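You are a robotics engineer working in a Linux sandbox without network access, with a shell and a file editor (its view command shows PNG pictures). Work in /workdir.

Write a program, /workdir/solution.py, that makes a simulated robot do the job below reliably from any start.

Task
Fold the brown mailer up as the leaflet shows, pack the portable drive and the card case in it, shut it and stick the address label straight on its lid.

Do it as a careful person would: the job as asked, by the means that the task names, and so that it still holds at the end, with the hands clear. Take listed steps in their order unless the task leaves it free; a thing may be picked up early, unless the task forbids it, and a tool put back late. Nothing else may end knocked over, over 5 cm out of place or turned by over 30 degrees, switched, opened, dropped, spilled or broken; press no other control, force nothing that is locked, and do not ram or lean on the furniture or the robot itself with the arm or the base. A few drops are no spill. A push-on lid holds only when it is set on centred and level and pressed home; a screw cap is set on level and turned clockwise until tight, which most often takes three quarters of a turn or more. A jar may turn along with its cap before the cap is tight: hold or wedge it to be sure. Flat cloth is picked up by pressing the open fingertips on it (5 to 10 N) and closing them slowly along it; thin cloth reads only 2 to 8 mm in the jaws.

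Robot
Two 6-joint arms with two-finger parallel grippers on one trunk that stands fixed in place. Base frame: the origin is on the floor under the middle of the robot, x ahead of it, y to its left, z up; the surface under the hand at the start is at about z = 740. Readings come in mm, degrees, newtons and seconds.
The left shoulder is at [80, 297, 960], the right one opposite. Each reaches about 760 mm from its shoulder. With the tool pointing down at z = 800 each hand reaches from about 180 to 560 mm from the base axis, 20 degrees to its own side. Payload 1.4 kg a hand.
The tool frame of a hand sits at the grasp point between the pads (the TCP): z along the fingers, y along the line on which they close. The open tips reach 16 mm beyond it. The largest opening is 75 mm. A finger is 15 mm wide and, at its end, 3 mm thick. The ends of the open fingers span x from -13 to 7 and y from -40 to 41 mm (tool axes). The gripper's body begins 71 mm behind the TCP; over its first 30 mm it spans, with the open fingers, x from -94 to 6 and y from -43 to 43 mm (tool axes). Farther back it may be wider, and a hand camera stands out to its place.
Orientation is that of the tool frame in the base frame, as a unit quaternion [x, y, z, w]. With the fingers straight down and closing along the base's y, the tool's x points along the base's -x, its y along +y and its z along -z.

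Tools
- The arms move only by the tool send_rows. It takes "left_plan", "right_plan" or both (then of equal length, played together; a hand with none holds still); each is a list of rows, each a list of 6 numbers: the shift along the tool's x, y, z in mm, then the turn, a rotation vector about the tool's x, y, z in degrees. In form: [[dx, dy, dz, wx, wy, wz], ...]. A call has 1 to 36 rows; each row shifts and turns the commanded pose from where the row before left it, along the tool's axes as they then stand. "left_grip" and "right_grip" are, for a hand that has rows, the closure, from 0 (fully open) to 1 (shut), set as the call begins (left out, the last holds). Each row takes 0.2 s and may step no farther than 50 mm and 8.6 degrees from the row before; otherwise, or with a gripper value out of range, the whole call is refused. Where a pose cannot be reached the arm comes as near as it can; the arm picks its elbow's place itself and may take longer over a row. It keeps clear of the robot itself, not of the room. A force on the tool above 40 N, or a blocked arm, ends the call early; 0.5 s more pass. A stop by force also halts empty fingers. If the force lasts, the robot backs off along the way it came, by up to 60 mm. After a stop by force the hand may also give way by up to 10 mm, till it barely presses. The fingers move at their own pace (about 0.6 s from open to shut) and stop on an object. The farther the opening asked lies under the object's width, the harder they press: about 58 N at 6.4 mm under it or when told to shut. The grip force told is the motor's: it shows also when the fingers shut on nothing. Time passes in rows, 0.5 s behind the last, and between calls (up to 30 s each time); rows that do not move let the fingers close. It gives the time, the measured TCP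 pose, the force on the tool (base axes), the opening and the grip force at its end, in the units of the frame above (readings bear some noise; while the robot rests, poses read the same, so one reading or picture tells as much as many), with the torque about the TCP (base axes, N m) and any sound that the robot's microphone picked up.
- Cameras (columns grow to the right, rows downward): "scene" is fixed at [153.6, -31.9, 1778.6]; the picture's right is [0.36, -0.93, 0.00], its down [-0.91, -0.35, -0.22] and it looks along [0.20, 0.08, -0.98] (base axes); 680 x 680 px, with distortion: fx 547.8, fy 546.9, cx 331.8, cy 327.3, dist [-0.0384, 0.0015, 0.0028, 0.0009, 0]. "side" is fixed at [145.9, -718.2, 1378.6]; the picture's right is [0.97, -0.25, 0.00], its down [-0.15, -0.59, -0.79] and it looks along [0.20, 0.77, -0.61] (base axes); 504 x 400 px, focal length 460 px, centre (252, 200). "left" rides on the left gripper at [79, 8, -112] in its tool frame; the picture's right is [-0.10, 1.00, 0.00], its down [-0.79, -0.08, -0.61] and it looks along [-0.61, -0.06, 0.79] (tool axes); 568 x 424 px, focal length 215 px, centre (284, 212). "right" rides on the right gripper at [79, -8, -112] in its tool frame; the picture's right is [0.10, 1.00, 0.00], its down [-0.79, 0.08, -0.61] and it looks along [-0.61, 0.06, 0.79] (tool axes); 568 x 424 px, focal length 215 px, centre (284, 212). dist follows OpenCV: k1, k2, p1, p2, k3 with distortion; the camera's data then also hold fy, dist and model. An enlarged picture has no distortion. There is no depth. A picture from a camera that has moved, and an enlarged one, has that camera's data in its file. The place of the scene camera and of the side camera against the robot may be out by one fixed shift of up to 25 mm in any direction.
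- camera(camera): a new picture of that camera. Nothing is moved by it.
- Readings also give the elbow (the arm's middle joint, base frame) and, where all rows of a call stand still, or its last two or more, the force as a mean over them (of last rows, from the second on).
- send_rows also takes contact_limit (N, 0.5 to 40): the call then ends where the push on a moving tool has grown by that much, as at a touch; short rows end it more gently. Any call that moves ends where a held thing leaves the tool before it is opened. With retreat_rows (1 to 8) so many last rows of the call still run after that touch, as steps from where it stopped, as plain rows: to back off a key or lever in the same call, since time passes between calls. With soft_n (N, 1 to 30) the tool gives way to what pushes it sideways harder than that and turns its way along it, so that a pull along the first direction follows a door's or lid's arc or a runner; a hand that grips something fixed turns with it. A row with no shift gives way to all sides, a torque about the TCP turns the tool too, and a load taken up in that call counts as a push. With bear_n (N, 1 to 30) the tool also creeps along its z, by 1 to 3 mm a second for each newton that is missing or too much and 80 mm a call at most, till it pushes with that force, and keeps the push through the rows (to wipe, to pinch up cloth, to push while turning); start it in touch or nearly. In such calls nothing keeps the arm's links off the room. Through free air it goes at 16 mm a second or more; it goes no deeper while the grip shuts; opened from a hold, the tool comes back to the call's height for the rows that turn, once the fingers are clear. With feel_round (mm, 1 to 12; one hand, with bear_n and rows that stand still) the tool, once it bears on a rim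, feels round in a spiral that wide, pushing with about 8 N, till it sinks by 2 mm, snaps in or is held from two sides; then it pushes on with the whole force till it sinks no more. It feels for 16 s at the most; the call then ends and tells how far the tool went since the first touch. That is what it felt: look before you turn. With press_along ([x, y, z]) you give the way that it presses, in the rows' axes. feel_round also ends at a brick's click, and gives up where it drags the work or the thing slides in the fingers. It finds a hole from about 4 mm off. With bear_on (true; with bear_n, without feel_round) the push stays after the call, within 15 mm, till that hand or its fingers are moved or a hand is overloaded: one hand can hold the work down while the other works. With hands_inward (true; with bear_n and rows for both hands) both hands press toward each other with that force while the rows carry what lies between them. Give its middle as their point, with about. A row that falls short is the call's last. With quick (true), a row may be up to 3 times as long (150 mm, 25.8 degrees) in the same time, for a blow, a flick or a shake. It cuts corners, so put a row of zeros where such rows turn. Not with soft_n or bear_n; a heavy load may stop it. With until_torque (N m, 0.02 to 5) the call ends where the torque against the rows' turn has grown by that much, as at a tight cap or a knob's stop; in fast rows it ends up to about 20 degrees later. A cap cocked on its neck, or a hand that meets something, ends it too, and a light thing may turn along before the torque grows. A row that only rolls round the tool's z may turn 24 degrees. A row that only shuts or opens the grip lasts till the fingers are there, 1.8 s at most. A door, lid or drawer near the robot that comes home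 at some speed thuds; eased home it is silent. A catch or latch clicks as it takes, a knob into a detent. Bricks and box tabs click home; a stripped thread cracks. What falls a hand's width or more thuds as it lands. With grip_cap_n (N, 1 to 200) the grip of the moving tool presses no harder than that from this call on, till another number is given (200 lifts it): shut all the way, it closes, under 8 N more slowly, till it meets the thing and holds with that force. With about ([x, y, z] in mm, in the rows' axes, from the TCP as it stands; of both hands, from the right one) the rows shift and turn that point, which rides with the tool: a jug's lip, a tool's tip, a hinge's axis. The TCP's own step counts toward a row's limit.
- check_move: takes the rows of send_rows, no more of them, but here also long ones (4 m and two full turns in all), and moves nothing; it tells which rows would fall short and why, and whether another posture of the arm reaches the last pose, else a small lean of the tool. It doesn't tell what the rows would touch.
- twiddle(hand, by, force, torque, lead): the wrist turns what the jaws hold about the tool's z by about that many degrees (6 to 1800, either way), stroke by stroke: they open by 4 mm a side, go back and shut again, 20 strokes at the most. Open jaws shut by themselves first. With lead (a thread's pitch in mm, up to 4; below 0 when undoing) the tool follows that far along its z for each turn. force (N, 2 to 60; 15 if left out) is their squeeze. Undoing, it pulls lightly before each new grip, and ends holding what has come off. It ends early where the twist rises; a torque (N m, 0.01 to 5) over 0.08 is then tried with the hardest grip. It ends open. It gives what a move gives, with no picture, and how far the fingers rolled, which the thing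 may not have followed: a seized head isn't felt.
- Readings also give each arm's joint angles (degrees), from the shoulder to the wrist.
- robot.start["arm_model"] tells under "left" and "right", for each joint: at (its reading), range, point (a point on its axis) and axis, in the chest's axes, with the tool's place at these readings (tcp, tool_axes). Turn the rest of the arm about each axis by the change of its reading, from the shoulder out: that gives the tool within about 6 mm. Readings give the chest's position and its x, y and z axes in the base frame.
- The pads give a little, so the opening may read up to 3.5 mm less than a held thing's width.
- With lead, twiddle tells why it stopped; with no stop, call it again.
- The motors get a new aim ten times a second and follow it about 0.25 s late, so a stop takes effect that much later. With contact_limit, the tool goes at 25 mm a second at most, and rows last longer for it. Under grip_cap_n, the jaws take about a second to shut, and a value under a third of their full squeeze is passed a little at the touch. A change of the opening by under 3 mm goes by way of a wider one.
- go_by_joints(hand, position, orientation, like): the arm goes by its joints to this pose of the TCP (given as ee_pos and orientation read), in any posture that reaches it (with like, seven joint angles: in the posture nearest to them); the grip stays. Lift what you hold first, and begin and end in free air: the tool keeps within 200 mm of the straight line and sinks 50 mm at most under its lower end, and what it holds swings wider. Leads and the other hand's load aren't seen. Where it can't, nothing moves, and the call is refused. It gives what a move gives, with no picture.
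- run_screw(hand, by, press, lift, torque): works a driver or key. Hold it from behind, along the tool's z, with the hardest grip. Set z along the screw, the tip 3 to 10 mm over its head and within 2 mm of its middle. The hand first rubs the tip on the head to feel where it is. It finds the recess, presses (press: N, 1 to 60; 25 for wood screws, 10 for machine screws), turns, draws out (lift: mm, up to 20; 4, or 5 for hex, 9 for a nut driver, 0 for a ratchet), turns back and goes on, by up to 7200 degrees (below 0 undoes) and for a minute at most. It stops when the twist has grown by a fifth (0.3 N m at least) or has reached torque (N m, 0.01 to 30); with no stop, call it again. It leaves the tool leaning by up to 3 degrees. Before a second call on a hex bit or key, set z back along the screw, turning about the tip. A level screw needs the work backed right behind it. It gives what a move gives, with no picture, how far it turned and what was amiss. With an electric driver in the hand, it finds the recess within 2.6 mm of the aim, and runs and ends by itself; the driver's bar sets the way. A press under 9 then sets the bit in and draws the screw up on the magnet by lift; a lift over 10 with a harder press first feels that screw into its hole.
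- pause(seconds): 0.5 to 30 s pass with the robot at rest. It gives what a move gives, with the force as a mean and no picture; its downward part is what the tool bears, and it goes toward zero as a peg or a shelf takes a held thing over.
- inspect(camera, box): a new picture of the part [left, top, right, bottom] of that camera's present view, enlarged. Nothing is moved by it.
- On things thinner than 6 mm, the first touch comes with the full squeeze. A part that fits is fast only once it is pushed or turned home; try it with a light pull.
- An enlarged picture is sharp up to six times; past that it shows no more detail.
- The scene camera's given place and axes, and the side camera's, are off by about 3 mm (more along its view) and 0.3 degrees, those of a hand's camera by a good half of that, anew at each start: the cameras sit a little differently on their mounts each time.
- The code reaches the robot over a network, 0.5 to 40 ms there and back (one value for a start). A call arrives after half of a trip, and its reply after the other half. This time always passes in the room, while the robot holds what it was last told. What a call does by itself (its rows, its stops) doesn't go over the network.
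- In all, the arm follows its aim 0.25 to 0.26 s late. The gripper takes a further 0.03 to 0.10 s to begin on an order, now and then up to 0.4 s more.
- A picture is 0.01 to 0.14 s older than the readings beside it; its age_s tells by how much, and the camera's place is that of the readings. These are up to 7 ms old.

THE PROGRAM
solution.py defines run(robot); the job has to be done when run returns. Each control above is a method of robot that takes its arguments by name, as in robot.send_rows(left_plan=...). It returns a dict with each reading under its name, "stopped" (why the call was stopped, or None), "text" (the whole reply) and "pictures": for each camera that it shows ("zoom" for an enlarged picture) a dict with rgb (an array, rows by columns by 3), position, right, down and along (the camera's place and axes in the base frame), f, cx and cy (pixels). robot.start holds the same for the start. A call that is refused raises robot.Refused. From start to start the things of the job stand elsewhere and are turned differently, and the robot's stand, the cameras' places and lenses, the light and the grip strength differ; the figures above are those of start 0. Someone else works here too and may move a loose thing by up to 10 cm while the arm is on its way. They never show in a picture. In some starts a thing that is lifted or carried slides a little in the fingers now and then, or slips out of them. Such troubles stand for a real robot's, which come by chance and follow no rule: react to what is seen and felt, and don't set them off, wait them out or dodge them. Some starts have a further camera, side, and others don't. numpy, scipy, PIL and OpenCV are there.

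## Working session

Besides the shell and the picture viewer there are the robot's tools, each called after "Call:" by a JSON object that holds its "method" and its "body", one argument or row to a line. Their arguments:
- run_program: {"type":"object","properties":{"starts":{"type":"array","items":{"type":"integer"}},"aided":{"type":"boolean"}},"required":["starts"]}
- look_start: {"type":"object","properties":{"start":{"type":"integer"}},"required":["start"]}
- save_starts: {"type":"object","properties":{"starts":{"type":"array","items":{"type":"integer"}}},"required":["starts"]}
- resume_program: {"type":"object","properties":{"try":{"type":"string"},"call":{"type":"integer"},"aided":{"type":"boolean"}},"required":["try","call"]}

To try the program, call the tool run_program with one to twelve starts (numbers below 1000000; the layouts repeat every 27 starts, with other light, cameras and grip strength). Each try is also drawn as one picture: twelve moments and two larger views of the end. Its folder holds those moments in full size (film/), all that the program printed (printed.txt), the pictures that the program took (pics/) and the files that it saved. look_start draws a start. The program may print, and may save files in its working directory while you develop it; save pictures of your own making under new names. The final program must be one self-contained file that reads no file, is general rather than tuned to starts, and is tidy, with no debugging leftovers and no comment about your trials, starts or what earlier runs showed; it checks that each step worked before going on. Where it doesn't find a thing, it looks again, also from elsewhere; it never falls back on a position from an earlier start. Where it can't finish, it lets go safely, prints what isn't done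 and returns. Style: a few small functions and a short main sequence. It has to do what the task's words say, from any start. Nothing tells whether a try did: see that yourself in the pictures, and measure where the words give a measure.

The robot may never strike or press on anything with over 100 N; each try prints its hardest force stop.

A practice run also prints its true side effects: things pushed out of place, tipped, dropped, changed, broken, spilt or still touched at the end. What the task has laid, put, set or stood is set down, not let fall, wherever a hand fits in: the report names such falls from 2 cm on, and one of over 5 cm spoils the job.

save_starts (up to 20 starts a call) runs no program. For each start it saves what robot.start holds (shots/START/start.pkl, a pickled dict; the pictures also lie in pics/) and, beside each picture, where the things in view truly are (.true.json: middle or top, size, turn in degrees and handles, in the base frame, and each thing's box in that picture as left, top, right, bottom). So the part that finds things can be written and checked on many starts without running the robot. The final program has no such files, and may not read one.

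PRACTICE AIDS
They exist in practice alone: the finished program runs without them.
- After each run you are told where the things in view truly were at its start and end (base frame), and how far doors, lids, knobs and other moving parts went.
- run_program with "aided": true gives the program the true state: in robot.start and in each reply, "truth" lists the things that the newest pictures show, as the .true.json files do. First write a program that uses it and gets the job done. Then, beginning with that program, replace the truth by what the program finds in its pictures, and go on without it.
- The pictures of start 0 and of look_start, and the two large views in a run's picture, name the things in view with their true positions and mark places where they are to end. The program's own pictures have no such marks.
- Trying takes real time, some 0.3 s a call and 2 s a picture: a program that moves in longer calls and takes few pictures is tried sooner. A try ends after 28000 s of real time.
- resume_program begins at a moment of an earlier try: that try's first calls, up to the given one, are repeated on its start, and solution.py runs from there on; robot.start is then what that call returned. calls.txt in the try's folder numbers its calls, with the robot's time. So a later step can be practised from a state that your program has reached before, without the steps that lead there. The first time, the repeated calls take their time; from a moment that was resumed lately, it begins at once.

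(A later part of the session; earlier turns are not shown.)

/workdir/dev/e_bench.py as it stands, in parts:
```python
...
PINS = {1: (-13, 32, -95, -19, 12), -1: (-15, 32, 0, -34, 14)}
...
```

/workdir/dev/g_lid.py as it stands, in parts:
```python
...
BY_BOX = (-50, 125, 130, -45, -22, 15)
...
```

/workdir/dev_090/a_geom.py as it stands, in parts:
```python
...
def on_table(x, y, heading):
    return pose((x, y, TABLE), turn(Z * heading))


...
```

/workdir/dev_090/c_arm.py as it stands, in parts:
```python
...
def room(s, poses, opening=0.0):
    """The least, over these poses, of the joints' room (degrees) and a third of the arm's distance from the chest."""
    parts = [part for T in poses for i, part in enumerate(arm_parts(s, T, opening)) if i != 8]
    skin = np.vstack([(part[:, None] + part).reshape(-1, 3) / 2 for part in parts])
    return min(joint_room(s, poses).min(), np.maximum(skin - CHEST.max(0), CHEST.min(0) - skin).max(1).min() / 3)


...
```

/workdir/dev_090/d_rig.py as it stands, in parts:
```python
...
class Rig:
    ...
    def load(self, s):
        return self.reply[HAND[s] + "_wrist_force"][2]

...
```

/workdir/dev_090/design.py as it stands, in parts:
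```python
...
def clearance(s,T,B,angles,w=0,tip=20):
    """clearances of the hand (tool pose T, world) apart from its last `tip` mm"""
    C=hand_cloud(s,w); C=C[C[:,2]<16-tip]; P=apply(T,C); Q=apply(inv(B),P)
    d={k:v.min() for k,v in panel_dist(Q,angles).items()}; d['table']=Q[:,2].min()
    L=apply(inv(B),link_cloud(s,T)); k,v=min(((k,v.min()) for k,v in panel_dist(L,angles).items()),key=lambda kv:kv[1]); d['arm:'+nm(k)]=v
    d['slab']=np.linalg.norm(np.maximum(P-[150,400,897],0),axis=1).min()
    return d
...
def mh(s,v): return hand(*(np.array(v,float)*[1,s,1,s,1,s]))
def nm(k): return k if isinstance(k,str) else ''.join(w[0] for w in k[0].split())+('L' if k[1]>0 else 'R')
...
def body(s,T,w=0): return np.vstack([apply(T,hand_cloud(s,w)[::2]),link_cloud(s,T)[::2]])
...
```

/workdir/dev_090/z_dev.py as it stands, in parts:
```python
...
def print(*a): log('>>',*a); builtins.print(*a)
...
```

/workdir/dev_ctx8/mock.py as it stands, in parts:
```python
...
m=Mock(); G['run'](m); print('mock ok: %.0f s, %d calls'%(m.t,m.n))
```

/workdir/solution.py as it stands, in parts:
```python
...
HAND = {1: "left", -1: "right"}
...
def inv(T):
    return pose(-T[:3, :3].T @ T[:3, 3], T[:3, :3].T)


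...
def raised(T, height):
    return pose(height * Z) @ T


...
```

```bash
cd /workdir && cat dev/a_geom.py | sed -n 1,190p; sed -n 1,176p dev/c_arm.py
```

```text
"""Folds a roll-end mailer, packs it, shuts it and labels it. Units: mm, degrees, newtons."""
import re
from contextlib import suppress
from functools import partial
from itertools import accumulate, product

import cv2
import numpy as np
from scipy.linalg import block_diag
from scipy.spatial.transform import Rotation

# ---------------------------------------------------------------- frames

X, Y, Z = np.eye(3)
TABLE = 740.0
SIDE = {"left": 1, "right": -1}
HAND = {1: "left", -1: "right"}
DOWN = np.diag([-1.0, 1.0, -1.0])


def vec(*values):
    return np.array(values, float)


def first(items):
    return items[0]


def unit(v):
    return v / np.maximum(np.linalg.norm(v, axis=-1, keepdims=True), 1e-9)


def sind(a):
    return np.sin(np.radians(a))


def cosd(a):
    return np.cos(np.radians(a))


def wrap(a, period=360.0):
    return (a + period / 2) % period - period / 2


def turn(vector):
    """Rotation matrix of a rotation vector."""
    return cv2.Rodrigues(np.radians(np.asarray(vector, float)))[0]


def turn_of(R):
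    return np.degrees(Rotation.from_matrix(R[:3, :3]).as_rotvec())


def pose(p=(0, 0, 0), R=np.eye(3)):
    T = np.eye(4)
    T[:3, :3], T[:3, 3] = R, p
    return T


def inv(T):
    return pose(-T[:3, :3].T @ T[:3, 3], T[:3, :3].T)


def apply(T, points):
    return np.asarray(points, float) @ T[:3, :3].T + T[:3, 3]


def about(point, vector):
    R = turn(vector)
    return pose(point - R @ point, R)


def turned(heading):
    return pose(R=turn(Z * heading))


def raised(T, height):
    return pose(height * Z) @ T


def on_table(x, y, heading):
    return pose((x, y, TABLE), turn(Z * heading))


def heading_of(T):
    return np.degrees(np.arctan2(T[1, 0], T[0, 0]))


# ---------------------------------------------------------------- the mailer's pattern
# Mailer frame: origin under the middle of the floor, x toward the lid, y to the left, z up.

HALF = 1.25
DEPTH, WIDTH, HEIGHT = 61.5, 98.3, 63.0
EAR, WING, LID = 95.0, 87.2, 120.0


def mirrored(half):
    return half + [(x, -y) for x, y in half[::-1]]


def pattern():
    """Each panel's parent, a point on its crease, the crease's axis and its outline when flat."""
    panels = {
        "floor": (None, (0, 0), X, mirrored([(-DEPTH, WIDTH), (DEPTH, WIDTH)])),
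        "front": ("floor", (-DEPTH, 0), Y,
                  mirrored([(-113, 0.1), (-116, 7.5), (-123.7, 10.5), (-123.7, EAR), (-DEPTH, EAR)])),
        "back": ("floor", (DEPTH, 0), -Y, mirrored([(DEPTH, EAR), (124.6, EAR)])),
        "lid": ("back", (124.6, 0), -Y, mirrored([(124.6, WING), (244.6, WING)])),
        "flap": ("lid", (244.6, 0), -Y,
                 mirrored([(244.6, 83), (279, 83), (287.5, 81.3), (294.6, 76.6), (299.3, 69.4), (301, 61)])),
    }
    ear = [(64.5, EAR), (64.5, 147.5), (68.3, 151.5), (106, 151.5), (119.5, 126), (121.7, EAR)]
    wing = [(127.5, WING), (128.6, 95), (133, 104.5), (140, 114), (150, 123), (162, 131.5), (178, 141.2),
            (218.6, 141.2), (238, WING)]

    def strip(*half):
        return list(half) + [(-x, y) for x, y in half[::-1]]

    sided = {
        "front ear": ("front", EAR, [(-x, y) for x, y in ear]),
        "back ear": ("back", EAR, ear),
        "wing": ("lid", WING, wing),
        "outer": ("floor", WIDTH, strip((61, WIDTH), (62.7, 104), (62.7, 161.3))),
        "top": ("outer", 161.3, strip((58.5, 161.3), (58.3, 168))),
        "inner": ("top", 168, strip((58.3, 168), (55.3, 228.3), (44, 228.3), (42, 231.5), (22, 231.5), (20, 228.3))),
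    }
    for s in (1, -1):
        for name, (parent, crease, outline) in sided.items():
            panels[name, s] = (parent if parent in panels else (parent, s), (0, s * crease), s * X,
                               [(x, s * y) for x, y in outline])
    return {name: (parent, vec(*crease, HALF), axis, np.array([(x, y, HALF) for x, y in outline]))
            for name, (parent, crease, axis, outline) in panels.items()}


PANELS = pattern()


def folded(angles):
    """Pose of each panel in the mailer frame for these crease angles."""
    poses = {None: np.eye(4)}
    for name, (parent, crease, axis, _) in PANELS.items():
        poses[name] = poses[parent] @ about(crease, axis * angles.get(name, 0.0))
    return poses


def inside(outline, points):
    a, b = outline[:, None, :2], np.roll(outline, 1, 0)[:, None, :2]
    x, y = points[:, 0], points[:, 1]
    spans = (a[..., 1] > y) != (b[..., 1] > y)
    cut = a[..., 0] + (y - a[..., 1]) * (b[..., 0] - a[..., 0]) / (b[..., 1] - a[..., 1] + 1e-12)
    return (spans & (x < cut)).sum(0) % 2 == 1


def rim_samples(spacing=5.0):
    """Points along the panels' outlines: each one's panel, place, outward direction, and whether it lies on a cut."""
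    samples = []
    for i, (name, (parent, _, _, outline)) in enumerate(PANELS.items()):
        joined = [panel[3] for other, panel in PANELS.items() if name == panel[0] or other == parent]
        ahead = np.roll(outline, -1, 0)
        sense = np.sign(np.cross(outline, ahead)[:, 2].sum())
        for a, b in zip(outline, ahead):
            n, outward = int(np.linalg.norm(b - a) / spacing), sense * np.cross(unit(b - a), Z)
            points = a + (b - a) * (np.arange(n)[:, None] + 0.5) / max(n, 1)
            creased = np.any([inside(other, points + outward) for other in joined], 0)
            samples += [(i, point, outward, not crease) for point, crease in zip(points, creased)]
    return [np.array(column) for column in zip(*samples)]


RIM = rim_samples()


def on_panels(poses, owners, points):
    """Where points of the flat pattern lie when their panels have these poses."""
    T = np.array([poses[name] for name in PANELS])[owners]
    return np.einsum("nij,nj->ni", T[:, :3, :3], points) + T[:, :3, 3]


def covered(poses, eye, points, before=np.inf):
    """Which rays from the eye through the points meet a panel (with before: that far ahead of the point)."""
    hit = np.zeros(len(points), bool)
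    reach = np.linalg.norm(points - eye, axis=1)
    for name, panel in PANELS.items():
        T = inv(poses[name])
        e, p = apply(T, eye), apply(T, points)
        t = (HALF - e[2]) / (p[:, 2] - e[2] + 1e-9)
        near = (t > 0) & (((1 - t) * reach > before) | np.isinf(before))
        hit |= near & inside(panel[3], e + t[:, None] * (p - e))
    return hit




# ---------------------------------------------------------------- the arms

class Stuck(Exception):
    """A step could not be brought to its end."""


class Beaten(Exception):
    """A step has failed again and again."""


def need(condition, reason, failure=Stuck):
    if not condition:
        raise failure(reason)


WRIST = vec(44.1, 0, 166.3)
TIP = vec(0, 0, 16)
BAR = vec(6, 0, -57)
AXES = (2, 1, 1, 1, 0, 2)
STIFFNESS = vec(250, 450, 300, 18, 14, 7) * 1000 * np.radians(1) ** 2
LIMITS = np.array([(-140, 140), (-88, 118), (16, 175), (-88, 88), (-88, 88), (-118, 118)], float)


def hand(x, y, z, heading=0.0, lean_x=0.0, lean_y=0.0):
    """A tool pose by its fingertips' place, the heading of the fingers' broad side and the hand's lean."""
    R = turn((-lean_y, lean_x, 0)) @ turn(Z * heading) @ DOWN
    return pose(vec(x, y, z) - R @ TIP, R)


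def hand_values(T):
    up = -T[:3, 2]
    lean = unit(up[:2]) * np.degrees(np.arccos(np.clip(up[2], -1, 1)))
    return vec(*apply(T, TIP), heading_of(turn((lean[1], -lean[0], 0)) @ T[:3, :3] @ DOWN), *lean)


def joints_for(s, T):
    """Joint angles (azimuth, shoulder, elbow, pitch, yaw, roll) that put hand s at the poses T."""
    wrist = T[:, :3, 3] - T[:, :3, :3] @ WRIST - vec(60, 300 * s, 960)
    azimuth = np.degrees(np.arctan2(wrist[:, 1], wrist[:, 0]))
    M = Rotation.from_euler("z", -azimuth[:, None], degrees=True).as_matrix() @ T[:, :3, :3]
    pitch = np.degrees(np.arctan2(M[:, 0, 2], M[:, 2, 2])) % 360
    yaw = -np.degrees(np.arcsin(np.clip(M[:, 1, 2], -1, 1)))
    roll = np.degrees(np.arctan2(M[:, 1, 0], M[:, 1, 1]))
    out, up = np.hypot(wrist[:, 0], wrist[:, 1]) - 20 - 74 * sind(pitch), wrist[:, 2] - 74 * cosd(pitch)
    reach = np.hypot(out, up)
    bend = np.degrees(np.arccos(np.clip((reach ** 2 - 264 ** 2 - 252.25 ** 2) / (2 * 264 * 252.25), -1, 1)))
    shoulder = np.degrees(np.arctan2(out, up) - np.arctan2(252.25 * sind(bend), 264 + 252.25 * cosd(bend)))
    beyond = np.maximum(reach - 516.25, 0)
    return np.stack([azimuth, shoulder, bend + 13.76 - beyond, pitch - shoulder - bend - 13.76, yaw, roll], 1)


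def joint_room(s, T):
    """How far the joints stay from their ends at each of the poses T."""
    q = joints_for(s, np.array(T))
    return np.minimum(q - LIMITS[:, 0], LIMITS[:, 1] - q).min(1)


def elbow(s, poses):
    """The elbow's least bend at these poses. A stretched arm strays from its readings."""
    return joints_for(s, np.array(poses))[:, 2].min()


def frames_of(s, q):
    steps = [pose((60, 300 * s, 960), turn(Z * q[0])), pose(20 * X, turn(Y * q[1])),
             pose(264 * Z, turn(Y * (q[2] - 13.76))), pose(252.25 * Z, turn(Y * (q[3] + 13.76))),
             pose(74 * Z, turn(X * q[4])), pose(R=turn(Z * q[5]))]
    return list(accumulate(steps, np.matmul))


def joint_frames(s, T):
    return frames_of(s, joints_for(s, T[None])[0])


def feasible(s, T):
    """T, or where a joint is at its end, the pose that turns about the fingertips as that joint demands."""
    tip = apply(T, TIP)
    for _ in range(40):
        q = joints_for(s, T[None])[0]
        if joint_room(s, [T])[0] >= 0:
            return T
        if q[2] < LIMITS[2, 0]:
            T = about(tip, 0.5 * unit(np.cross(T[:3, 2], tip - vec(60, 300 * s, 960)))) @ T
        else:
            T = frames_of(s, np.clip(q, LIMITS[:, 0] + 0.3, LIMITS[:, 1] - 0.3))[-1] @ pose(WRIST)
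            T = pose(tip - apply(T, TIP)) @ T
    raise Stuck(f"a pose lies beyond the {HAND[s]} arm's reach")


def twist(axis, point, centre):
    return np.r_[np.radians(np.cross(axis, centre - point)), axis]


# What an arm's readings may miss: joint offsets, sag, shift and tilt of its mount, shift of its camera.
FAULT_SIGMA = np.r_[1, 1, 1, 4, 2.5, 2.2, 0.3, 0.3, 1, 0.6, 0.5, 18, 5, 4, 0.6, 0.8, 1.8, 1.8, 1.8]


def fault_effects(s, T, camera=False):
    """How each fault shifts and turns the tool (or its camera) about the TCP."""
    frames, tcp = joint_frames(s, T), T[:3, 3]
    weight = apply(T, (-54, 0, -126))
    joints = [twist(F[:3, axis], F[:3, 3], tcp) for F, axis in zip(frames, AXES)]
    sag = [j * (np.cross(F[:3, 3] - weight, Z) @ j[3:]) / 100 for F, j in zip(frames[1:], joints[1:])]
    tilt = [twist(axis, frames[0][:3, 3], tcp) for axis in (X, Y)]
    return np.vstack([joints, sag, np.eye(3, 6), tilt, np.c_[T[:3, :3].T * camera, np.zeros((3, 3))]]).T


def fault_prior(s):
    """The faults' covariance: in the middle of its range an arm reads its tool's place nearly true."""
    cov, E = np.diag(FAULT_SIGMA ** 2), fault_effects(s, hand(370, 220 * s, TABLE + 130))[:3]
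    return cov - cov @ E.T @ np.linalg.inv(E @ cov @ E.T + 9 * np.eye(3)) @ E @ cov


def nudged(T, change, centre):
    return pose(change[:3]) @ about(centre, change[3:]) @ T


def give(s, T, force, point):
    """How far the command must lie beyond pose T (shift and turn) to push with this force at this point."""
    joints = np.array([twist(F[:3, axis], F[:3, 3], point) for F, axis in zip(joint_frames(s, T), AXES)])
    return (joints[:, :3] @ force / STIFFNESS) @ joints


def corners(x, y, z):
    return np.array(list(product(x, y, z)), float)


def hand_parts(s, opening):
    """Corner points, in the tool frame, of convex parts that together hold the hand; the last two are its camera."""
    sections = [(16, -6, 2.5), (-14, -32, 7), (-35, -50, 15), (-52, -95, 23), (-72, -95, 38)]
    parts = []
    for side in (1, -1):
        rings = [corners((6, x), (side * opening / 2, side * (opening / 2 + t)), [z]) for z, x, t in sections]
        parts += [np.vstack(rings[:3]), np.vstack(rings[2:])]
    return parts + [corners((-95, 6), (-50, 50), (-71, -101)), corners((-80, -8), (-36, 36), (-101, -200)),
                    corners((-10, 80), (-5 + 5 * s, 5 + 5 * s), (-125, -142)),
                    corners((72, 103), (8 * s - 14, 8 * s + 14), (-112, -144))]


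# The upper arm, the forearm, the wrist and its motor, each in the frame of its joint.
LINKS = [(1, corners((-45, 45), (-45, 45), (-45, 309))), (2, corners((-38, 38), (-38, 38), (-38, 285))),
         (3, corners((-32, 32), (-38, 38), (-32, 106))), (3, corners((-102, -25), (-31, 31), (25, 106)))]


def arm_parts(s, T, opening):
    frames = joint_frames(s, T)
    return [apply(T, part) for part in hand_parts(s, opening)] + [apply(frames[i], part) for i, part in LINKS]


CHEST = corners((-100, 150), (-400, 400), (TABLE, 897))


def room(s, poses, opening=0.0):
    """The least, over these poses, of the joints' room (degrees) and a third of the arm's distance from the chest."""
    parts = [part for T in poses for i, part in enumerate(arm_parts(s, T, opening)) if i != 8]
    skin = np.vstack([(part[:, None] + part).reshape(-1, 3) / 2 for part in parts])
    return min(joint_room(s, poses).min(), np.maximum(skin - CHEST.max(0), CHEST.min(0) - skin).max(1).min() / 3)


def roomiest(options, room_of, wanted=6.0):
    """The first option that leaves the room wanted, else the one that leaves most; and that room."""
    rooms = []
    for option in options:
        rooms.append(room_of(option))
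        if rooms[-1] >= wanted:
            break
    return options[np.argmax(rooms)], max(rooms)


def unstretched(s, T):
    """T, drawn toward the shoulder till the elbow is well bent."""
    inward = pose(10 * unit((vec(60, 300 * s, 0) - T[:3, 3]) * (1, 1, 0)))
    while elbow(s, [T]) < 64:
        T = inward @ T
    return T
```

```bash
cd /workdir; grep -n -A22 "def find_leaflet" dev/b_see.py; grep -n -A6 "^THINGS\|^SLOTS\|^PACKING_LEANS" dev/*.py | head -30; cat build.py
```

```text
210:def find_leaflet(view):
211-    """The middle of the foot of the leaflet, which leans at the back of the bench."""
212-    up = vec(sind(14), 0, cosd(14))
213-    edge = [(y * Y, up) for y in np.linspace(-200, 200, 24)]
214-    edge += [(LEAFLET * s * Y + h * up, -s * Y) for s in HAND for h in np.linspace(10, 200, 12)]
215-    edge, inward = np.array(edge).transpose(1, 0, 2)
216-    return search(view, PAPER, edge + 5 * inward, edge - 5 * inward, (700, -100, 0), (170, 190, 0), (3, 3, 1))
dev/b_see.py:6:THINGS = {"drive": ((89, 52, 2, 15), ((-1, 0, 1), 0, 0.2, 0.65)),
dev/b_see.py-7-          "card case": ((69, 44, 2, 14), ((-0.7, 1.7, -1), 0, 0.2, 0.55)),
dev/b_see.py-8-          "label": ((90, 70, 75, 75), ((0, 0.5, 0.5), 0, 0.3, 1.1))}
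dev/b_see.py-9-LEAFLET = 208.5
dev/b_see.py:10:SLOTS, PACKING_LEANS = {"drive": (4, -28), "card case": (4, 35)}, (-28, -36)
dev/b_see.py-11-
dev/b_see.py-12-
dev/b_see.py-13-class View:
dev/b_see.py-14-    """A picture with its camera; self.T places the camera in the base frame."""
dev/b_see.py-15-
dev/b_see.py-16-    def __init__(self, picture):
"""build.py [until=N] [trace=0] [from=RUN:START/CK] [exp=name]: development build; build.py final: the program alone"""
import sys,glob,pickle,re
core=''.join(open(f).read() for f in sorted(glob.glob('/workdir/dev/[a-h]_*.py')))
if sys.argv[1:]==['final']: open('/workdir/solution.py','w').write(re.sub(r'; (tr|ck|say|peek|keep)\(.*','',core))
else:
    o=dict(a.split('=') for a in sys.argv[1:]); res={}
    for item in filter(None,o.get('from','').split(',')):
        r,c=item.split('/'); r,st=(r.split(':')+[''])[:2]
        d=glob.glob('/workdir/runs/%03d_start%s'%(int(r),st or '*'))[0]; res[st]=f'{d}/ck_{c}.pkl'; k=pickle.load(open(res[st],'rb')); print('resume',d.split('/')[-1],'call',k['n'],'job',k['job'])
    open('/workdir/solution.py','w').write(core+f'\nRESUMES={res!r}\nUNTIL={o.get("until",99)}\nMAXFAIL={o.get("fails",3)}\nTRACE={o.get("trace",1)}\n'+open('/workdir/dev/z_dev.py').read()+(open(f'/workdir/dev/{o["exp"]}.py').read() if 'exp' in o else ''))
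```

```bash
cd /workdir && for s in 158 151 161 159; do echo "--- $s"; grep -E "leaflet|^== [5-9]|\(-3, 86|\(3, 86" runs/091_start$s/log.txt | grep -v "head pan" | cut -c1-150; done; ls runs/091_start158 | grep -v -E "^[ro][0-9]|^look|^ck_" ; ls runs/091_start158/film; ls -d runs/*resum* 2>/dev/null | tail -3; ls runs | tail -70 | tr '\n' ' '
```

```text
--- 158
34 leaflet scene 0.93 [ 685. -133.    0.] true []
== 5 packing 776 t=1185 real 1269 cpu 51
== 6 folding the lid's flap and wings 875 t=1299 real 1361 cpu 55
--- 151
34 leaflet scene 0.77 [685. -28.   0.] true []
== 5 packing 795 t=1204 real 1281 cpu 51
== 6 folding the lid's flap and wings 885 t=1310 real 1370 cpu 55
== 7 shutting the lid 986 t=1516 real 1574 cpu 64
1010 (3, 86, 6) l at -29 -26 77 -93 -7 40 lag -7 7 -7 F 1 -1 2 w 45.7
1011 (-3, 86, -4) l at -29 -26 70 -91 -0 38 lag -4 6 -5 F -2 -1 2 w 45.7
== 8 laying the label on the lid 1042 t=1612 real 1665 cpu 66
== 9 pressing the label on 1079 t=1674 real 1739 cpu 68
--- 161
34 leaflet scene 0.92 [ 634. -127.    0.] true []
== 5 packing 802 t=1225 real 1331 cpu 53
== 6 folding the lid's flap and wings 930 t=1362 real 1450 cpu 60
== 7 shutting the lid 1004 t=1510 real 1603 cpu 66
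1026 (3, 86, 6) l at -33 -24 75 -93 -6 40 lag -7 5 -5 F -2 1 3 w 46.0
1027 (-3, 86, -4) l at -34 -25 69 -91 -1 38 lag -4 5 -4 F 0 0 4 w 46.0
== 8 laying the label on the lid 1057 t=1602 real 1695 cpu 69
== 9 pressing the label on 1094 t=1664 real 1774 cpu 70
--- 159
34 leaflet scene 0.75 [ 583. -181.    0.] true ([636.0, -178.0, 889.0], -91.0)
== 5 packing 756 t=1207 real 1320 cpu 53
== 6 folding the lid's flap and wings 827 t=1288 real 1390 cpu 56
== 7 shutting the lid 954 t=1492 real 1598 cpu 66
976 (3, 86, 6) l at -35 -26 74 -93 -6 40 lag -4 6 -5 F 1 -1 2 w 45.9
977 (-3, 86, -4) l at -37 -27 74 -91 0 39 lag -1 7 -9 F -4 5 14 w 45.6
== 8 laying the label on the lid 1002 t=1582 real 1689 cpu 69
== 9 pressing the label on 1039 t=1649 real 1780 cpu 70
calls.txt
film
film.png
log.txt
pics
printed.txt
solution.py
00_0s.png
01_43s.png
02_78s.png
03_128s.png
04_197s.png
05_306s.png
06_520s.png
07_668s.png
08_861s.png
09_1085s.png
10_1270s.png
11_1506s.png
082_start19 082_start24 082_start25 082_start3 082_start6 082_start7 083_start17 084_start1 084_start12 084_start16 084_start17 084_start2 084_start20 084_start21 084_start22 084_start24 084_start3 084_start4 084_start8 085_start1 086_start24 087_start3 088_start55 088_start56 088_start59 088_start63 088_start64 088_start65 088_start67 088_start69 088_start72 088_start77 088_start78 088_start80 089_start100 089_start106 089_start81 089_start82 089_start83 089_start87 089_start88 089_start91 089_start92 089_start95 089_start96 089_start99 090_start111 090_start112 090_start113 090_start116 090_start117 090_start120 090_start121 090_start124 090_start125 090_start128 090_start129 090_start130 091_start136 091_start137 091_start142 091_start149 091_start151 091_start158 091_start159 091_start160 091_start161 091_start185 091_start186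 091_start188 
```

```bash
cd /workdir && for d in runs/083* runs/085* runs/086* runs/087* runs/091_start158; do echo $d $(stat -c '%w' $d | cut -c12-19) $(stat -c '%y' $d/film.png | cut -c12-19) $(grep -m1 '^==' $d/log.txt) ; done; python3 - <<'E'
import pickle,numpy as np
L=pickle.load(open('leaf.pkl','rb')); print(type(L)); 
try:
    for k in sorted(L): print(k,np.round(L[k]),end='; ')
except Exception as e: print(L)
E
cat dev/mock.py | head -100; cat mk.sh; nproc
```

```text
runs/083_start17 20:58:55 00:00:00
runs/085_start1 23:03:13 00:00:00
runs/086_start24 23:08:15 00:00:00
runs/087_start3 00:01:08 00:00:00 == 4 closing the side walls 734 t=991 real 757 cpu 1
runs/091_start158 03:09:56 00:00:00 == 0 finding the things 0 t=0 real 0 cpu 0
<class 'dict'>
0 [  1. 600. -28.]; 1 [  1. 690. -58.]; 2 [  1. 730.  -8.]; 3 [   1.  712. -146.]; 4 [  1. 660. -76.]; 5 [   1.  628. -152.]; 6 [  1. 602. -86.]; 7 [  1. 580. -90.]; 8 [  1. 734. -78.]; 9 [  1. 722.   2.]; 10 [  1. 714. -54.]; 11 [  1. 694. -92.]; 12 [   1.  734. -126.]; 13 [   1.  666. -140.]; 14 [   1.  776. -138.]; 15 [  1. 664. -48.]; 16 [  1. 686. -28.]; 17 [   1.  656. -132.]; 18 [  1. 614. -96.]; 19 [  1. 662. -84.]; 20 [  1. 786. -16.]; 21 [  1. 728. -96.]; 22 [   1.  616. -130.]; 23 [   1.  672. -146.]; 24 [   0.  582. -188.]; 25 [   0.  624. -144.]; 26 [   1.  620. -124.]; """mock.py starts...: kinematic dry run of solution.py: catches python errors, joint limits and near misses"""
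import sys,pickle,numpy as np,os,copy
from scipy.spatial import cKDTree
src=open('/workdir/solution.py').read(); G={}; os.makedirs('/tmp/mock',exist_ok=True); os.chdir('/tmp/mock'); exec(compile(src,'solution.py','exec'),G); globals().update({k:v for k,v in G.items() if not k.startswith('__') and k!='print'})
exec(open('/workdir/dev/util.py').read())
d=open('/workdir/dev/design.py').read(); exec(d[d.index('from scipy.spatial import ConvexHull'):d.index('def clearance')]); NH={}
VERB=os.environ.get('V','')
def cloud(s,T,w):
    P=apply(T,hand_cloud(s,int(round(w/15))*15)[::4]); NH[s]=len(P)
    return np.vstack([P,link_cloud(s,T)[::3]])
def boxdist(P,T,lo,hi): Q=apply(inv(T),P); return np.linalg.norm(np.maximum(np.maximum(Q-hi,lo-Q),0),axis=1).min()
class Mock:
    class Refused(Exception): pass
    def __init__(m,START):
        m.start=pickle.load(open(f'/workdir/shots/{START}/start.pkl','rb')); m.B,seen=shot_truth(START); m.start['truth']=list(seen.values())
        m.places={k:vec(*seen[n]['centre'][:2],seen[n]['yaw']+o) for k,n,o in (('drive','portable drive',0),('card case','card case',0),('label','address label',90))}
        m.places['leaflet']=vec(*find_leaflet(View(m.start['pictures']['scene']))[1]); m.places['mailer']=vec(*m.B[:2,3],heading_of(m.B))
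        m.r=dict(m.start); m.r['text']=''; m.r.pop('pictures',None); m.t=0; m.near={}
        m.T={s:pose(m.r[h+'_ee_pos'],Rotation.from_quat(m.r[h+'_orientation']).as_matrix()) for s,h in HAND.items()}; m.n=0
    def out(m):
        for s,h in HAND.items(): m.r[h+'_ee_pos']=m.T[s][:3,3].tolist(); m.r[h+'_orientation']=Rotation.from_matrix(m.T[s][:3,:3]).as_quat().tolist()
        return dict(m.r)
    def send_rows(m,**k):
        n=max(len(v) for a,v in k.items() if a.endswith('plan')); assert n<=36; m.t+=n*.2+.5; m.n+=1; worst={}
        names=[f.name for f in traceback.extract_stack() if f.filename=='solution.py']
        for i in range(n):
            for s,h in HAND.items():
                if h+'_grip' in k: m.r[h+'_grip_width']=75*(1-k[h+'_grip'])
                if k.get('grip_cap_n')==30 and h=='left': m.r[h+'_grip_width']=THINGS[m.thing][0][1]
                if h+'_plan' in k:
                    r=np.array(k[h+'_plan'][i]); m.check(r,names)
                    m.T[s]=m.T[s]@pose(r[:3],turn(r[3:]))
            if i%2 and i<n-1: continue
            C={s:cloud(s,m.T[s],m.r[HAND[s]+'_grip_width']) for s in HAND}
            d={'hands':cKDTree(C[1]).query(C[-1],distance_upper_bound=30)[0].min()}
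            for s in HAND:
                if HAND[s]+'_plan' not in k: continue
                c=HAND[s][0]; P=C[s][:NH[s]]; d['slab'+c]=np.linalg.norm(np.maximum(np.c_[P[:,0]-150,abs(P[:,1])-400,P[:,2]-897],0),axis=1).min(); d['room'+c]=joint_room(s,[m.T[s]])[0]*4+4
                if 'E' in VERB and i==n-1: d['elbow'+c]=joints_for(s,m.T[s][None])[0][2]-58
                far=np.linalg.norm(P-m.T[s][:3,3],axis=1)>60; d['table'+c]=P[far,2].min()-740
                if 'take_label' not in names or i==0: d['feeder'+c]=boxdist(C[s],on_table(*m.places['label']),vec(-45+24*('take_label' in names),-60,0),vec(97,60,77))
                d['leaflet'+c]=boxdist(C[s],on_table(*m.places['leaflet'])@pose(R=turn(Y*14)),vec(0,-209,0),vec(5,209,315))
                if not {'carry','calibrate'}&set(names) and 'label' in m.rig.places:
                    for t in SLOTS:
                        if t in m.rig.places and np.linalg.norm(m.rig.places[t][:2]-m.rig.mailer[:2,3])>80 and t not in m.packed: z=vec(*THINGS[t][0][:2],0)/2; d[t+c]=boxdist(C[s],on_table(*m.rig.places[t]),-z,z+(0,0,18))+4
                if 'P' in VERB and not {'carry_wing','drag','push','leave_wing','roll_side','latch_side','sweep_side'}&set(names):
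                    Q=apply(inv(m.rig.mailer),np.vstack([P[np.linalg.norm(P-m.T[s][:3,3],axis=1)>35],C[s][NH[s]:]])); kk,v=min(((a,v.min()) for a,v in panel_dist(Q,m.rig.angles).items()),key=lambda kv:kv[1]); d[nm(kk)+c]=v+4
            for a,v in d.items(): worst[a]=min(worst.get(a,1e9),v)
        where='/'.join([n for n in names if n not in ('call','play','move','go','run','attempt','fold','<lambda>','reach','grip')][-2:])
        for a,v in worst.items():
            if v<(12 if VERB else 7): m.near[where,a]=min(m.near.get((where,a),99),v)
        return m.out()
    def check(m,r,names):
        if np.linalg.norm(r[:3])>50 or np.linalg.norm(r[3:])>8.6: m.near['/'.join(names[-5:-2]),'ROW']=np.linalg.norm(r[3:])
    def camera(m,camera): m.n+=1; return {'pictures':{camera:m.start['pictures'].get(camera,m.start['pictures']['scene'])},'text':''}
    def inspect(m,camera,box): m.n+=1; return {'pictures':{'zoom':m.start['pictures']['scene']},'text':''}
    def pause(m,seconds): m.t+=seconds; return dict(m.out(),text='click')
def fake_look(rig,cameras,*guesses,**k):
    m.rig=rig; m.n+=len(cameras); m.pics+=len(cameras); rig.angles.update((guesses or [{}])[0]); rig.views=[]; return True
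def fake_block(view,thing,place,spans,lift=0):
    m.thing=thing; m.pics+=1
    if lift==2.5: m.packed.add(thing)
    if spans[0]==0: return 0.,vec(*place)
    return 1.,(m.places[thing] if spans[0]>200 else vec(*place))
def init(rig,robot,_i=G['Rig'].__init__): _i(rig,robot); m.rig=rig
def wrapdrag(f):
    def drag(rig,goal):
        a=rig.mean[44:47].copy(); b=vec(*goal[:2,3],heading_of(goal)); m.drags.append(b.round().astype(int).tolist()); poses=folded(rig.angles); P=on_panels(poses,*RIM[:2])
        for t in np.linspace(0.1,1,10):
            H=halfway(rig.mailer,goal); h=vec(*H[:2,3],heading_of(H)); Q=apply(on_table(*(a+(h-a)*2*t if t<.5 else h+(b-h)*(2*t-1))),P)
            for nme,v in (('feeder',boxdist(Q,on_table(*m.places['label']),vec(-21,-60,0),vec(97,60,77))),('leaflet',boxdist(Q,on_table(*m.places['leaflet'])@pose(R=turn(Y*14)),vec(0,-209,0),vec(5,209,315))),*[(t_,boxdist(Q,on_table(*rig.places[t_]),-vec(*THINGS[t_][0][:2],0)/2,vec(*THINGS[t_][0][:2],36)/2)) for t_ in SLOTS if t_ not in m.packed]):
                if v<7: kk='blank%d@%.1f'%(len(m.drags),t),nme; m.near[kk]=min(m.near.get(kk,99),v)
        return f(rig,goal)
    return drag
G['Rig'].__init__=init; G['Rig'].touch=lambda rig,s,T,*a,**k:(rig.move({s:[T]}),T)[1]; G['Rig'].look=fake_look; G['Rig'].view=lambda *a,**k:type('V',(),{'hide':lambda *a:0})(); G['MOCK']=True
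G['find_block']=fake_block; G['find_blank']=lambda *a:(1,m.places['mailer']); G['find_leaflet']=lambda *a:(1,m.places['leaflet'])
G['bring'].__defaults__=(wrapdrag(G['drag']),)+G['bring'].__defaults__[1:]
if 'H' in os.environ:
    def spin(rig): rig.mean[46]=float(os.environ['H'])
    G['JOB']=G['JOB'][:5]+(('spin',spin),)+G['JOB'][5:]
if 'I' in os.environ:
    _fl=fake_look
    def fake_look(rig,cameras,*guesses,**k):
        g=[{n:(float(os.environ['I']) if a==15 and n[0]=='inner' else a) for n,a in x.items()} for x in guesses]; return _fl(rig,cameras,*g,**k)
    G['Rig'].look=fake_look
_need=G['need']; G['need']=lambda c,r,*a:_need(c or 'slipped off the finger' in r,r,*a)
for START in map(int,sys.argv[1:]):
    m=Mock(START); m.pics=0; m.packed=set(); m.drags=[]; G['JOBI']=0; G['print']=lambda *a:print('  !!',*a) if not a[0].startswith('done') else None
    parks=[]; _say=G['say']; G['say']=lambda rig,s,tag='',*more: parks.append('%s %d,%d c%d'%(s[0],*more[1][:2],more[0])) if tag=='goal' else None
    G['run'](m); print('start %d: %.0f s, %d calls, %d pics'%(START,m.t,m.n,m.pics),parks,m.drags)
    by={}
    for (w,a),v in m.near.items(): by.setdefault(w,[]).append('%s %.0f'%(a,v))
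    if by: print('   ','; '.join('%s: %s'%(w,', '.join(v)) for w,v in by.items()))
#!/bin/bash
cd /workdir; python3 dev/mock.py $(seq 0 13) > /tmp/m1.txt 2>&1 & cd /workdir; python3 dev/mock.py $(seq 14 26) > /tmp/m2.txt 2>&1; wait; cat /tmp/m1.txt /tmp/m2.txt | sed 's/ s, [0-9]* calls, [0-9]* pics//; s/stick_label\/take_label: feederr [3-7];\?//' | grep -v '^ *$' | cut -c1-${1:-420}
2
```

```bash
cd /workdir && cat dev/design.py | sed -n 1,93p; cat dev/util.py | head -40
```

```text
import glob
for f in sorted(glob.glob('/workdir/dev/[a-h]_*.py'))+['/workdir/dev/util.py']: exec(open(f).read())
from scipy.spatial import ConvexHull
def surface(part,sp):
    H=ConvexHull(part+np.random.default_rng(0).normal(0,1e-3,part.shape)); out=[]
    for a,b,c in part[H.simplices]:
        n=int(max(np.linalg.norm(a-b),np.linalg.norm(a-c),np.linalg.norm(b-c))/sp)+1
        out+=[a+(b-a)*i/n+(c-a)*j/n for i in range(n+1) for j in range(n+1-i)]
    out=np.array(out); _,k=np.unique((out/sp).round(),axis=0,return_index=True); return out[k]
_c={}
def hand_cloud(s,w):
    if (s,w) not in _c:
        T=hand(400,0,800); P=[apply(inv(T),p) for p in arm_parts(s,T,w)[:8]]
        _c[s,w]=np.vstack([surface(p,sp) for p,sp in zip(P,(4,9,4,9,12,16,10,9))])
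    return _c[s,w]
_L=[(i,surface(p,14)) for i,p in LINKS[1:]]
def link_cloud(s,T):
    F=joint_frames(s,T); return np.vstack([apply(F[i],c) for i,c in _L])
FIELD={}
for n,p in PANELS.items():
    m=np.ones((900,900),np.uint8); cv2.fillPoly(m,[(p[3][:,:2]+400).round().astype(np.int32)],0); FIELD[n]=cv2.distanceTransform(m,cv2.DIST_L2,5)
def panel_dist(P,angles,names=None):
    poses=folded(angles); out={}
    for n in names or PANELS:
        q=apply(inv(poses[n]),P); i=np.clip(q[...,:2]+400.5,0,899).astype(int)
        out[n]=np.hypot(FIELD[n][i[...,1],i[...,0]],q[...,2]-HALF)-HALF
    return out
def clearance(s,T,B,angles,w=0,tip=20):
    """clearances of the hand (tool pose T, world) apart from its last `tip` mm"""
    C=hand_cloud(s,w); C=C[C[:,2]<16-tip]; P=apply(T,C); Q=apply(inv(B),P)
    d={k:v.min() for k,v in panel_dist(Q,angles).items()}; d['table']=Q[:,2].min()
    L=apply(inv(B),link_cloud(s,T)); k,v=min(((k,v.min()) for k,v in panel_dist(L,angles).items()),key=lambda kv:kv[1]); d['arm:'+nm(k)]=v
    d['slab']=np.linalg.norm(np.maximum(P-[150,400,897],0),axis=1).min()
    return d
def render(B,angles,hands,eye,look,f=700,size=(480,400),extra=()):
    z=unit(vec(*look)-eye); x=unit(np.cross(z,Z)); R=np.stack([x,np.cross(z,x),z],1); Ci=inv(B@pose(eye,R))
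    W,H=size; im=np.full((H,W,3),235,np.uint8); zb=np.full((H,W),1e9); tris=[]
    poses=folded(angles)
    for n,p in PANELS.items(): tris.append((apply(B@poses[n],p[3]),(60,130,190)))
    parts=[(p,(90,90,90) if s>0 else (130,90,70)) for s,T,w in hands for p in arm_parts(s,T,w)]+[(p,(60,60,200)) for p in extra]
    for p,col in parts:
        for t in p[ConvexHull(p+np.random.default_rng(0).normal(0,1e-3,p.shape)).simplices]: tris.append((t,col))
    yy,xx=np.mgrid[:H,:W]; ray=np.stack([(xx-W/2)/f,(yy-H/2)/f,xx*0+1],-1)
    for t,col in tris:
        q=apply(Ci,t)
        if q[:,2].min()<30: continue
        n=unit(np.cross(q,np.roll(q,-1,0)).sum(0)); px=(q[:,:2]/q[:,2:]*f+[W/2,H/2]).astype(np.int32)
        m=np.zeros((H,W),np.uint8); cv2.fillPoly(m,[px],1)
        if len(t)>3: cv2.polylines(m,[px],True,2)
        k=m>0; d=(n@q[0])/(ray[k]@n+1e-9); d=np.clip(d,q[:,2].min(),q[:,2].max()); ok=d<zb[k]; idx=tuple(a[ok] for a in np.nonzero(k))
        zb[idx]=d[ok]; im[idx]=np.clip(np.array(col)*(0.6+0.7*abs(n@unit(vec(.3,.6,.7))))*np.where(m[idx]==2,0.4,1)[:,None],0,255)
    return im
def search_way(s,B,way,w=0,tip=20,alist=range(-150,91,15),leanmax=60,want=12,prefer=None,other=None,ignore=()):
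    """way: list of (tip xyz, angles); Viterbi over orientations"""
    O=np.array([(a,lx,ly) for a in alist for lx in range(-60,61,10) for ly in range(-60,61,10) if np.hypot(lx,ly)<=leanmax],float)
    R=np.array([hand(0,0,0,s*a,lx,s*ly) for a,lx,ly in O]); C=hand_cloud(s,w); C=C[C[:,2]<16-tip][::3]; costs=[]
    for k,(p,ang) in enumerate(way):
        T=R.copy(); T[:,:3,3]+=vec(*p)*[1,s,1]; room=joint_room(s,B@T); ok=room>3
        Q=C@T[ok,:3,:3].transpose(0,2,1)+T[ok,None,:3,3]
        d=np.min([v.min(1) for n,v in panel_dist(Q,ang).items() if n not in ignore]+[Q[...,2].min(1)],0)
        Lq=np.array([apply(inv(B),link_cloud(s,t)[::7]) for t in B@T[ok]]); d=np.minimum(d,np.min([v.min(1) for v in panel_dist(Lq,ang).values()],0)-6)
        P=apply(B,Q); d=np.minimum(d,np.linalg.norm(np.maximum(P-[150,400,897],0),axis=2).min(1)-10)
        if other is not None:
            from scipy.spatial import cKDTree
            d=np.minimum(d,cKDTree(other).query(P[:,::3],distance_upper_bound=40)[0].min(1)-10)
        c=np.full(len(O),1e4); c[ok]=np.maximum(want-d,0)**2*2+np.maximum(15-room[ok],0)**2*.5+np.hypot(O[ok,1],O[ok,2])*.05+(d<0)*200
        if prefer: c+=prefer(k,O)
        costs.append(c)
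    D=((O[:,None]-O[None])**2).sum(2)*0.01; tot=costs[0]; back=[]
    for c in costs[1:]: M=tot[None]+D; back.append(M.argmin(1)); tot=c+M.min(1)
    i=[tot.argmin()]
    for b in back[::-1]: i.append(b[i[-1]])
    res=[np.r_[p,O[j]] for (p,_),j in zip(way,i[::-1])]
    show(s,B,res,[a for _,a in way],w,tip); return res
def mh(s,v): return hand(*(np.array(v,float)*[1,s,1,s,1,s]))
def nm(k): return k if isinstance(k,str) else ''.join(w[0] for w in k[0].split())+('L' if k[1]>0 else 'R')
def show(s,B,vals,angs,w=0,tip=20):
    for v,ang in zip(vals,angs):
        T=B@mh(s,v); d=clearance(s,T,B,ang,w,tip); k=sorted(d,key=d.get)[:3]
        print(np.round(v).astype(int),'room %.0f'%joint_room(s,[T])[0],joints_for(s,T[None])[0].round().astype(int),' '.join('%s %.0f'%(nm(n),d[n]) for n in k))
from scipy.spatial import cKDTree
def body(s,T,w=0): return np.vstack([apply(T,hand_cloud(s,w)[::2]),link_cloud(s,T)[::2]])
def best_pins(s,B,work,angs,places,heads=(-120,-90,-60,-30,0,30,60),lxs=(-30,-15,0,15),lys=(0,15,30,45),w=0,n=8,ww=0):
    """pins for hand s against the other hand's poses (world)"""
    tree=cKDTree(np.vstack([body(-s,T,ww) for T in work])); out=[]
    for p,a,lx,ly in product(places,heads,lxs,lys):
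        T=B@mh(s,(*p,a,lx,ly)); r=room(s,[T])[0]
        if r<8: continue
        c=min((min(clearance(s,T,B,ang,w,tip=35).items(),key=lambda kv:kv[1])[::-1] for ang in angs),key=lambda c:c[0])
        if c[0]<globals().get("LEAST",8): continue
        d=tree.query(body(s,T,w),distance_upper_bound=80)[0].min()
        out.append((round(min(d,c[0]*1.5,80)),round(min(d,80)),round(c[0]),nm(c[1]),round(r),p,a,lx,ly))
    for o in sorted(out,reverse=True)[:n]: print(o)
import json,glob,pickle,sys,os
np.set_printoptions(precision=1, suppress=True, linewidth=200)
def loadpic(f):
    p=json.load(open(f[:-4]+'.json')); p={k:(np.array(v) if isinstance(v,list) else v) for k,v in p.items()}; p['rgb']=cv2.imread(f)[...,::-1].copy(); return p
def true_box(things):
    seen={t['name']:t for t in things}
    m=seen['brown mailer']; a=m['yaw']+90; A=[];B=[]
    return on_table(*m['centre'][:2],a)
def shot_truth(s):
    th=[]
    for f in glob.glob(f'/workdir/shots/{s}/pics/*.true.json'): th+=json.load(open(f))['things']
    seen={t['name']:t for t in th}
    C={'back wall':(93.2,0),'front wall':(-92.7,0),'lid':(184.5,0)}
    for s_,n in ((1,'left '),(-1,'right ')):
        C.update({n+'back ear':(91.7,122.5*s_),n+'front ear':(-91.7,122.5*s_),n+'inner wall':(0,199.1*s_),n+'outer wall':(0,130*s_),n+'wall top':(0,164.9*s_),n+'lid wing':(185.8,110.2*s_)})
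    A=[(0,0)];B=[seen['brown mailer']['centre'][:2]]
    for k,v in C.items():
        if 'brown mailer '+k in seen: A.append(v);B.append(seen['brown mailer '+k]['centre'][:2])
    A=np.array(A,float);B=np.array(B);a=A-A.mean(0);b=B-B.mean(0)
    h=np.degrees(np.arctan2(np.sum(a[:,0]*b[:,1]-a[:,1]*b[:,0]),np.sum(a*b)))
    c=B.mean(0)-turn(Z*h)[:2,:2]@A.mean(0)
    return on_table(*c,h),seen
def draw(view,T,angles,im=None,col=(0,255,0),scale=1):
    im=cv2.resize(view.rgb[...,::-1].copy(),None,fx=scale,fy=scale,interpolation=cv2.INTER_CUBIC) if im is None else im
    poses=folded(angles)
    for n,p in PANELS.items():
        q=(view.pixels(apply(T@poses[n],p[3]))+.5)*scale-.5
        cv2.polylines(im,[(np.clip(q,-5000,5000)*16).astype(np.int32)],True,col,1,cv2.LINE_AA,4)
    return im
def tile(ims,cols,out='/workdir/m.png'):
    h=max(i.shape[0] for i in ims); w=max(i.shape[1] for i in ims)
    M=np.zeros(((len(ims)+cols-1)//cols*h,cols*w,3),np.uint8)
    for k,i in enumerate(ims): M[k//cols*h:k//cols*h+i.shape[0],k%cols*w:k%cols*w+i.shape[1]]=i
    cv2.imwrite(out,M)
```

```bash
cd /workdir && cat > /tmp/pin.py <<'E'
exec(open('/workdir/dev/design.py').read())
base={('outer',1):90,('outer',-1):90,('top',1):81,('top',-1):81,('inner',1):99,('inner',-1):99,'front':86,'flap':57}
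for e in ('front ear','back ear'): base.update({(e,1):90,(e,-1):90})
def path(s,B,pts,ang,n=8):
    worst={}
    for a,b in zip(pts,pts[1:]):
        for t in np.linspace(0,1,n):
            v=np.array(a)*(1-t)+np.array(b)*t; T=B@mh(s,v); d=clearance(s,T,B,ang,0,tip=10); d['room']=room(s,[T])
            for k,x in d.items():
                k=k if isinstance(k,str) else nm(k)
                if x<worst.get(k,(99,))[0]: worst[k]=(x,v[:3].round().tolist())
    return ' | '.join('%s %.0f@%s'%(k,v[0],v[1]) for k,v in sorted(worst.items(),key=lambda kv:kv[1][0])[:5] if k!='table' and k!='floor')
if __name__=='__main__':
  for x in (347,370):
   B=on_table(x,-22,-2)
   for back,lid in ((84,2),(91,2)):
    ang={**base,'back':back,'lid':lid}
    for s in (-1,1):
        P=PINS[s]; a={**ang,('wing',1):101*(s>0)}
        print(x,back,s,path(s,B,[BY_BOX,(*P[:2],110,*P[2:]),(*P[:2],16,*P[2:])],a))
E
python3 /tmp/pin.py
```

```text
347 84 -1 room 2@[-15.0, 32.0, 83.0] | flap 4@[-15.0, 32.0, 110.0] | front 6@[-15.0, 32.0, 16.0] | slab 7@[-15.0, 32.0, 83.0] | iR 10@[-15.0, 32.0, 16.0]
347 84 1 front 9@[-13.0, 32.0, 16.0] | room 14@[-50.0, 125.0, 130.0] | arm:flap 22@[-13.0, 32.0, 16.0]
347 91 -1 flap -1@[-15.0, 32.0, 83.0] | room 2@[-15.0, 32.0, 83.0] | arm:flap 4@[-15.0, 32.0, 16.0] | front 6@[-15.0, 32.0, 16.0] | slab 7@[-15.0, 32.0, 83.0]
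347 91 1 arm:flap -0@[-13.0, 32.0, 29.0] | flap 1@[-13.0, 32.0, 110.0] | front 9@[-13.0, 32.0, 16.0] | room 14@[-50.0, 125.0, 130.0]
370 84 -1 flap 4@[-15.0, 32.0, 110.0] | front 6@[-15.0, 32.0, 16.0] | room 9@[-20.0, 45.0, 113.0] | iR 10@[-15.0, 32.0, 16.0] | tR 10@[-15.0, 32.0, 16.0]
370 84 1 front 9@[-13.0, 32.0, 16.0] | room 19@[-50.0, 125.0, 130.0] | arm:flap 19@[-13.0, 32.0, 16.0]
370 91 -1 flap -1@[-15.0, 32.0, 83.0] | arm:flap 4@[-15.0, 32.0, 16.0] | front 6@[-15.0, 32.0, 16.0] | room 9@[-20.0, 45.0, 113.0] | iR 10@[-15.0, 32.0, 16.0]
370 91 1 arm:flap 0@[-13.0, 32.0, 16.0] | flap 1@[-13.0, 32.0, 110.0] | front 9@[-13.0, 32.0, 16.0] | room 19@[-50.0, 125.0, 130.0]
```

```bash
cd /workdir && python3 build.py trace=0 && cat > /tmp/rec.py <<'E'
import sys,pickle
src=open('/workdir/dev/mock.py').read()
src=src.replace("            if i%2 and i<n-1: continue\n","""            for s in HAND:
                if HAND[s]+'_plan' in k and {'bend_flap','crimp_wing'}&set(names) and not {'pin_load','leave_load','see'}&set(names): REC.append(('bend' if 'bend_flap' in names else 'crimp',s,inv(m.rig.mailer)@m.T[s],m.r[HAND[s]+'_grip_width']))
            continue
""")
REC=[]; sys.argv=['m','1']; exec(src); pickle.dump(REC,open('/tmp/rec.pkl','wb')); print(len(REC))
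E
python3 /tmp/rec.py; cp final_090.py solution.py
cat > /tmp/pin2.py <<'E'
__name__='x'; exec(open('/tmp/pin.py').read())
import sys
s=int(sys.argv[1]); REC=pickle.load(open('/tmp/rec.pkl','rb'))
Bs=[on_table(350,-22,2),on_table(372,-22,-8)]
trees=[cKDTree(np.vstack([body(-s,B@T,int(round(w/15))*15)[::2] for k,h,T,w in REC[::3] if h==-s])) for B in Bs]
ang={**base,'back':91,'lid':2,('wing',1):101*(s>0)}
def score(P):
    d={}
    for B,tree in zip(Bs,trees):
        T=B@mh(s,(*P[:2],16,*P[2:]))
        d['room']=min(d.get('room',99),room(s,[T,raised(T,60)])*1.5)
        if d['room']<4: return -9,d
        d['other']=min(d.get('other',99),tree.query(body(s,T)[::2],distance_upper_bound=60)[0].min()-12)
    for z in (16,45,75,100):
        for k,x in clearance(s,raised(T,z-16),B,ang,0,tip=10).items():
            if k not in ('table','floor','slab'): k=k if isinstance(k,str) else nm(k); d[k]=min(d.get(k,99),x+(3 if k[0] in 'fito' and k!='flap' else 0))
    return min(d.values()),d
def pr(P):
    sc,d=score(P); print(P,'%.1f'%sc,' '.join('%s %.0f'%kv for kv in sorted(d.items(),key=lambda kv:kv[1])[:6]),flush=True)
pr(PINS[s]); rng=np.random.default_rng(0); import time; t0=time.time()
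for start in ([PINS[s],(-15,32,-95,-19,20),(-15,32,-45,-25,20),(-15,32,-130,-19,20)] if s<0 else [PINS[s],(-15,32,-60,-25,15),(-15,32,0,-34,14)]):
    best=np.array(start,float); bs=score(best)[0]; t1=time.time()
    while time.time()-t1<22:
        P=(best+rng.normal(0,1,5)*[2,3,8,3,4]).round(); P[0]=np.clip(P[0],-20,-8); P[1]=np.clip(P[1],22,44); sc=score(P)[0]
        if sc>bs: best,bs=P,sc
    pr(tuple(best.astype(int).tolist()))
E
(python3 /tmp/pin2.py 1 > /tmp/p1.txt 2>&1 &  python3 /tmp/pin2.py -1 > /tmp/p2.txt 2>&1; wait); cat /tmp/p1.txt /tmp/p2.txt
```

```text
start 1: 1032 s, 561 calls, 159 pics ['d 570,370 c19'] [[385, -30, 0], [408, -25, 0], [400, 78, 0], [408, -25, 0], [370, -25, 0]]
205
(-13, 32, -95, -19, 12) -0.8 arm:flap -1 flap 4 front 12 wL 22 room 33 other 36
(-9, 23, -88, -27, 9) 7.2 front 7 arm:flap 8 flap 8 room 26 wL 31 iR 36
(-20, 40, -81, -33, 22) 4.6 front 5 room 14 tL 21 iL 21 feL 26 flap 26
(-20, 23, -63, -33, 0) 4.0 front 4 flap 6 room 19 arm:flap 21 iR 28 tR 28
(-15, 32, 0, -34, 14) -1.0 flap -1 arm:flap 3 other 6 room 6 front 9 iR 13
(-20, 32, 14, -31, 39) 2.3 oR 2 iR 2 feR 2 front 3 tR 3 flap 4
(-15, 41, -95, -19, 31) 6.1 front 6 arm:flap 6 flap 8 iR 10 tR 10 feR 12
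(-16, 22, -58, -38, 32) 3.9 front 4 flap 7 room 7 iR 10 tR 11 feR 15
(-10, 31, -112, -20, 27) 5.8 front 6 flap 6 arm:flap 7 other 7 iR 13 tR 14
```

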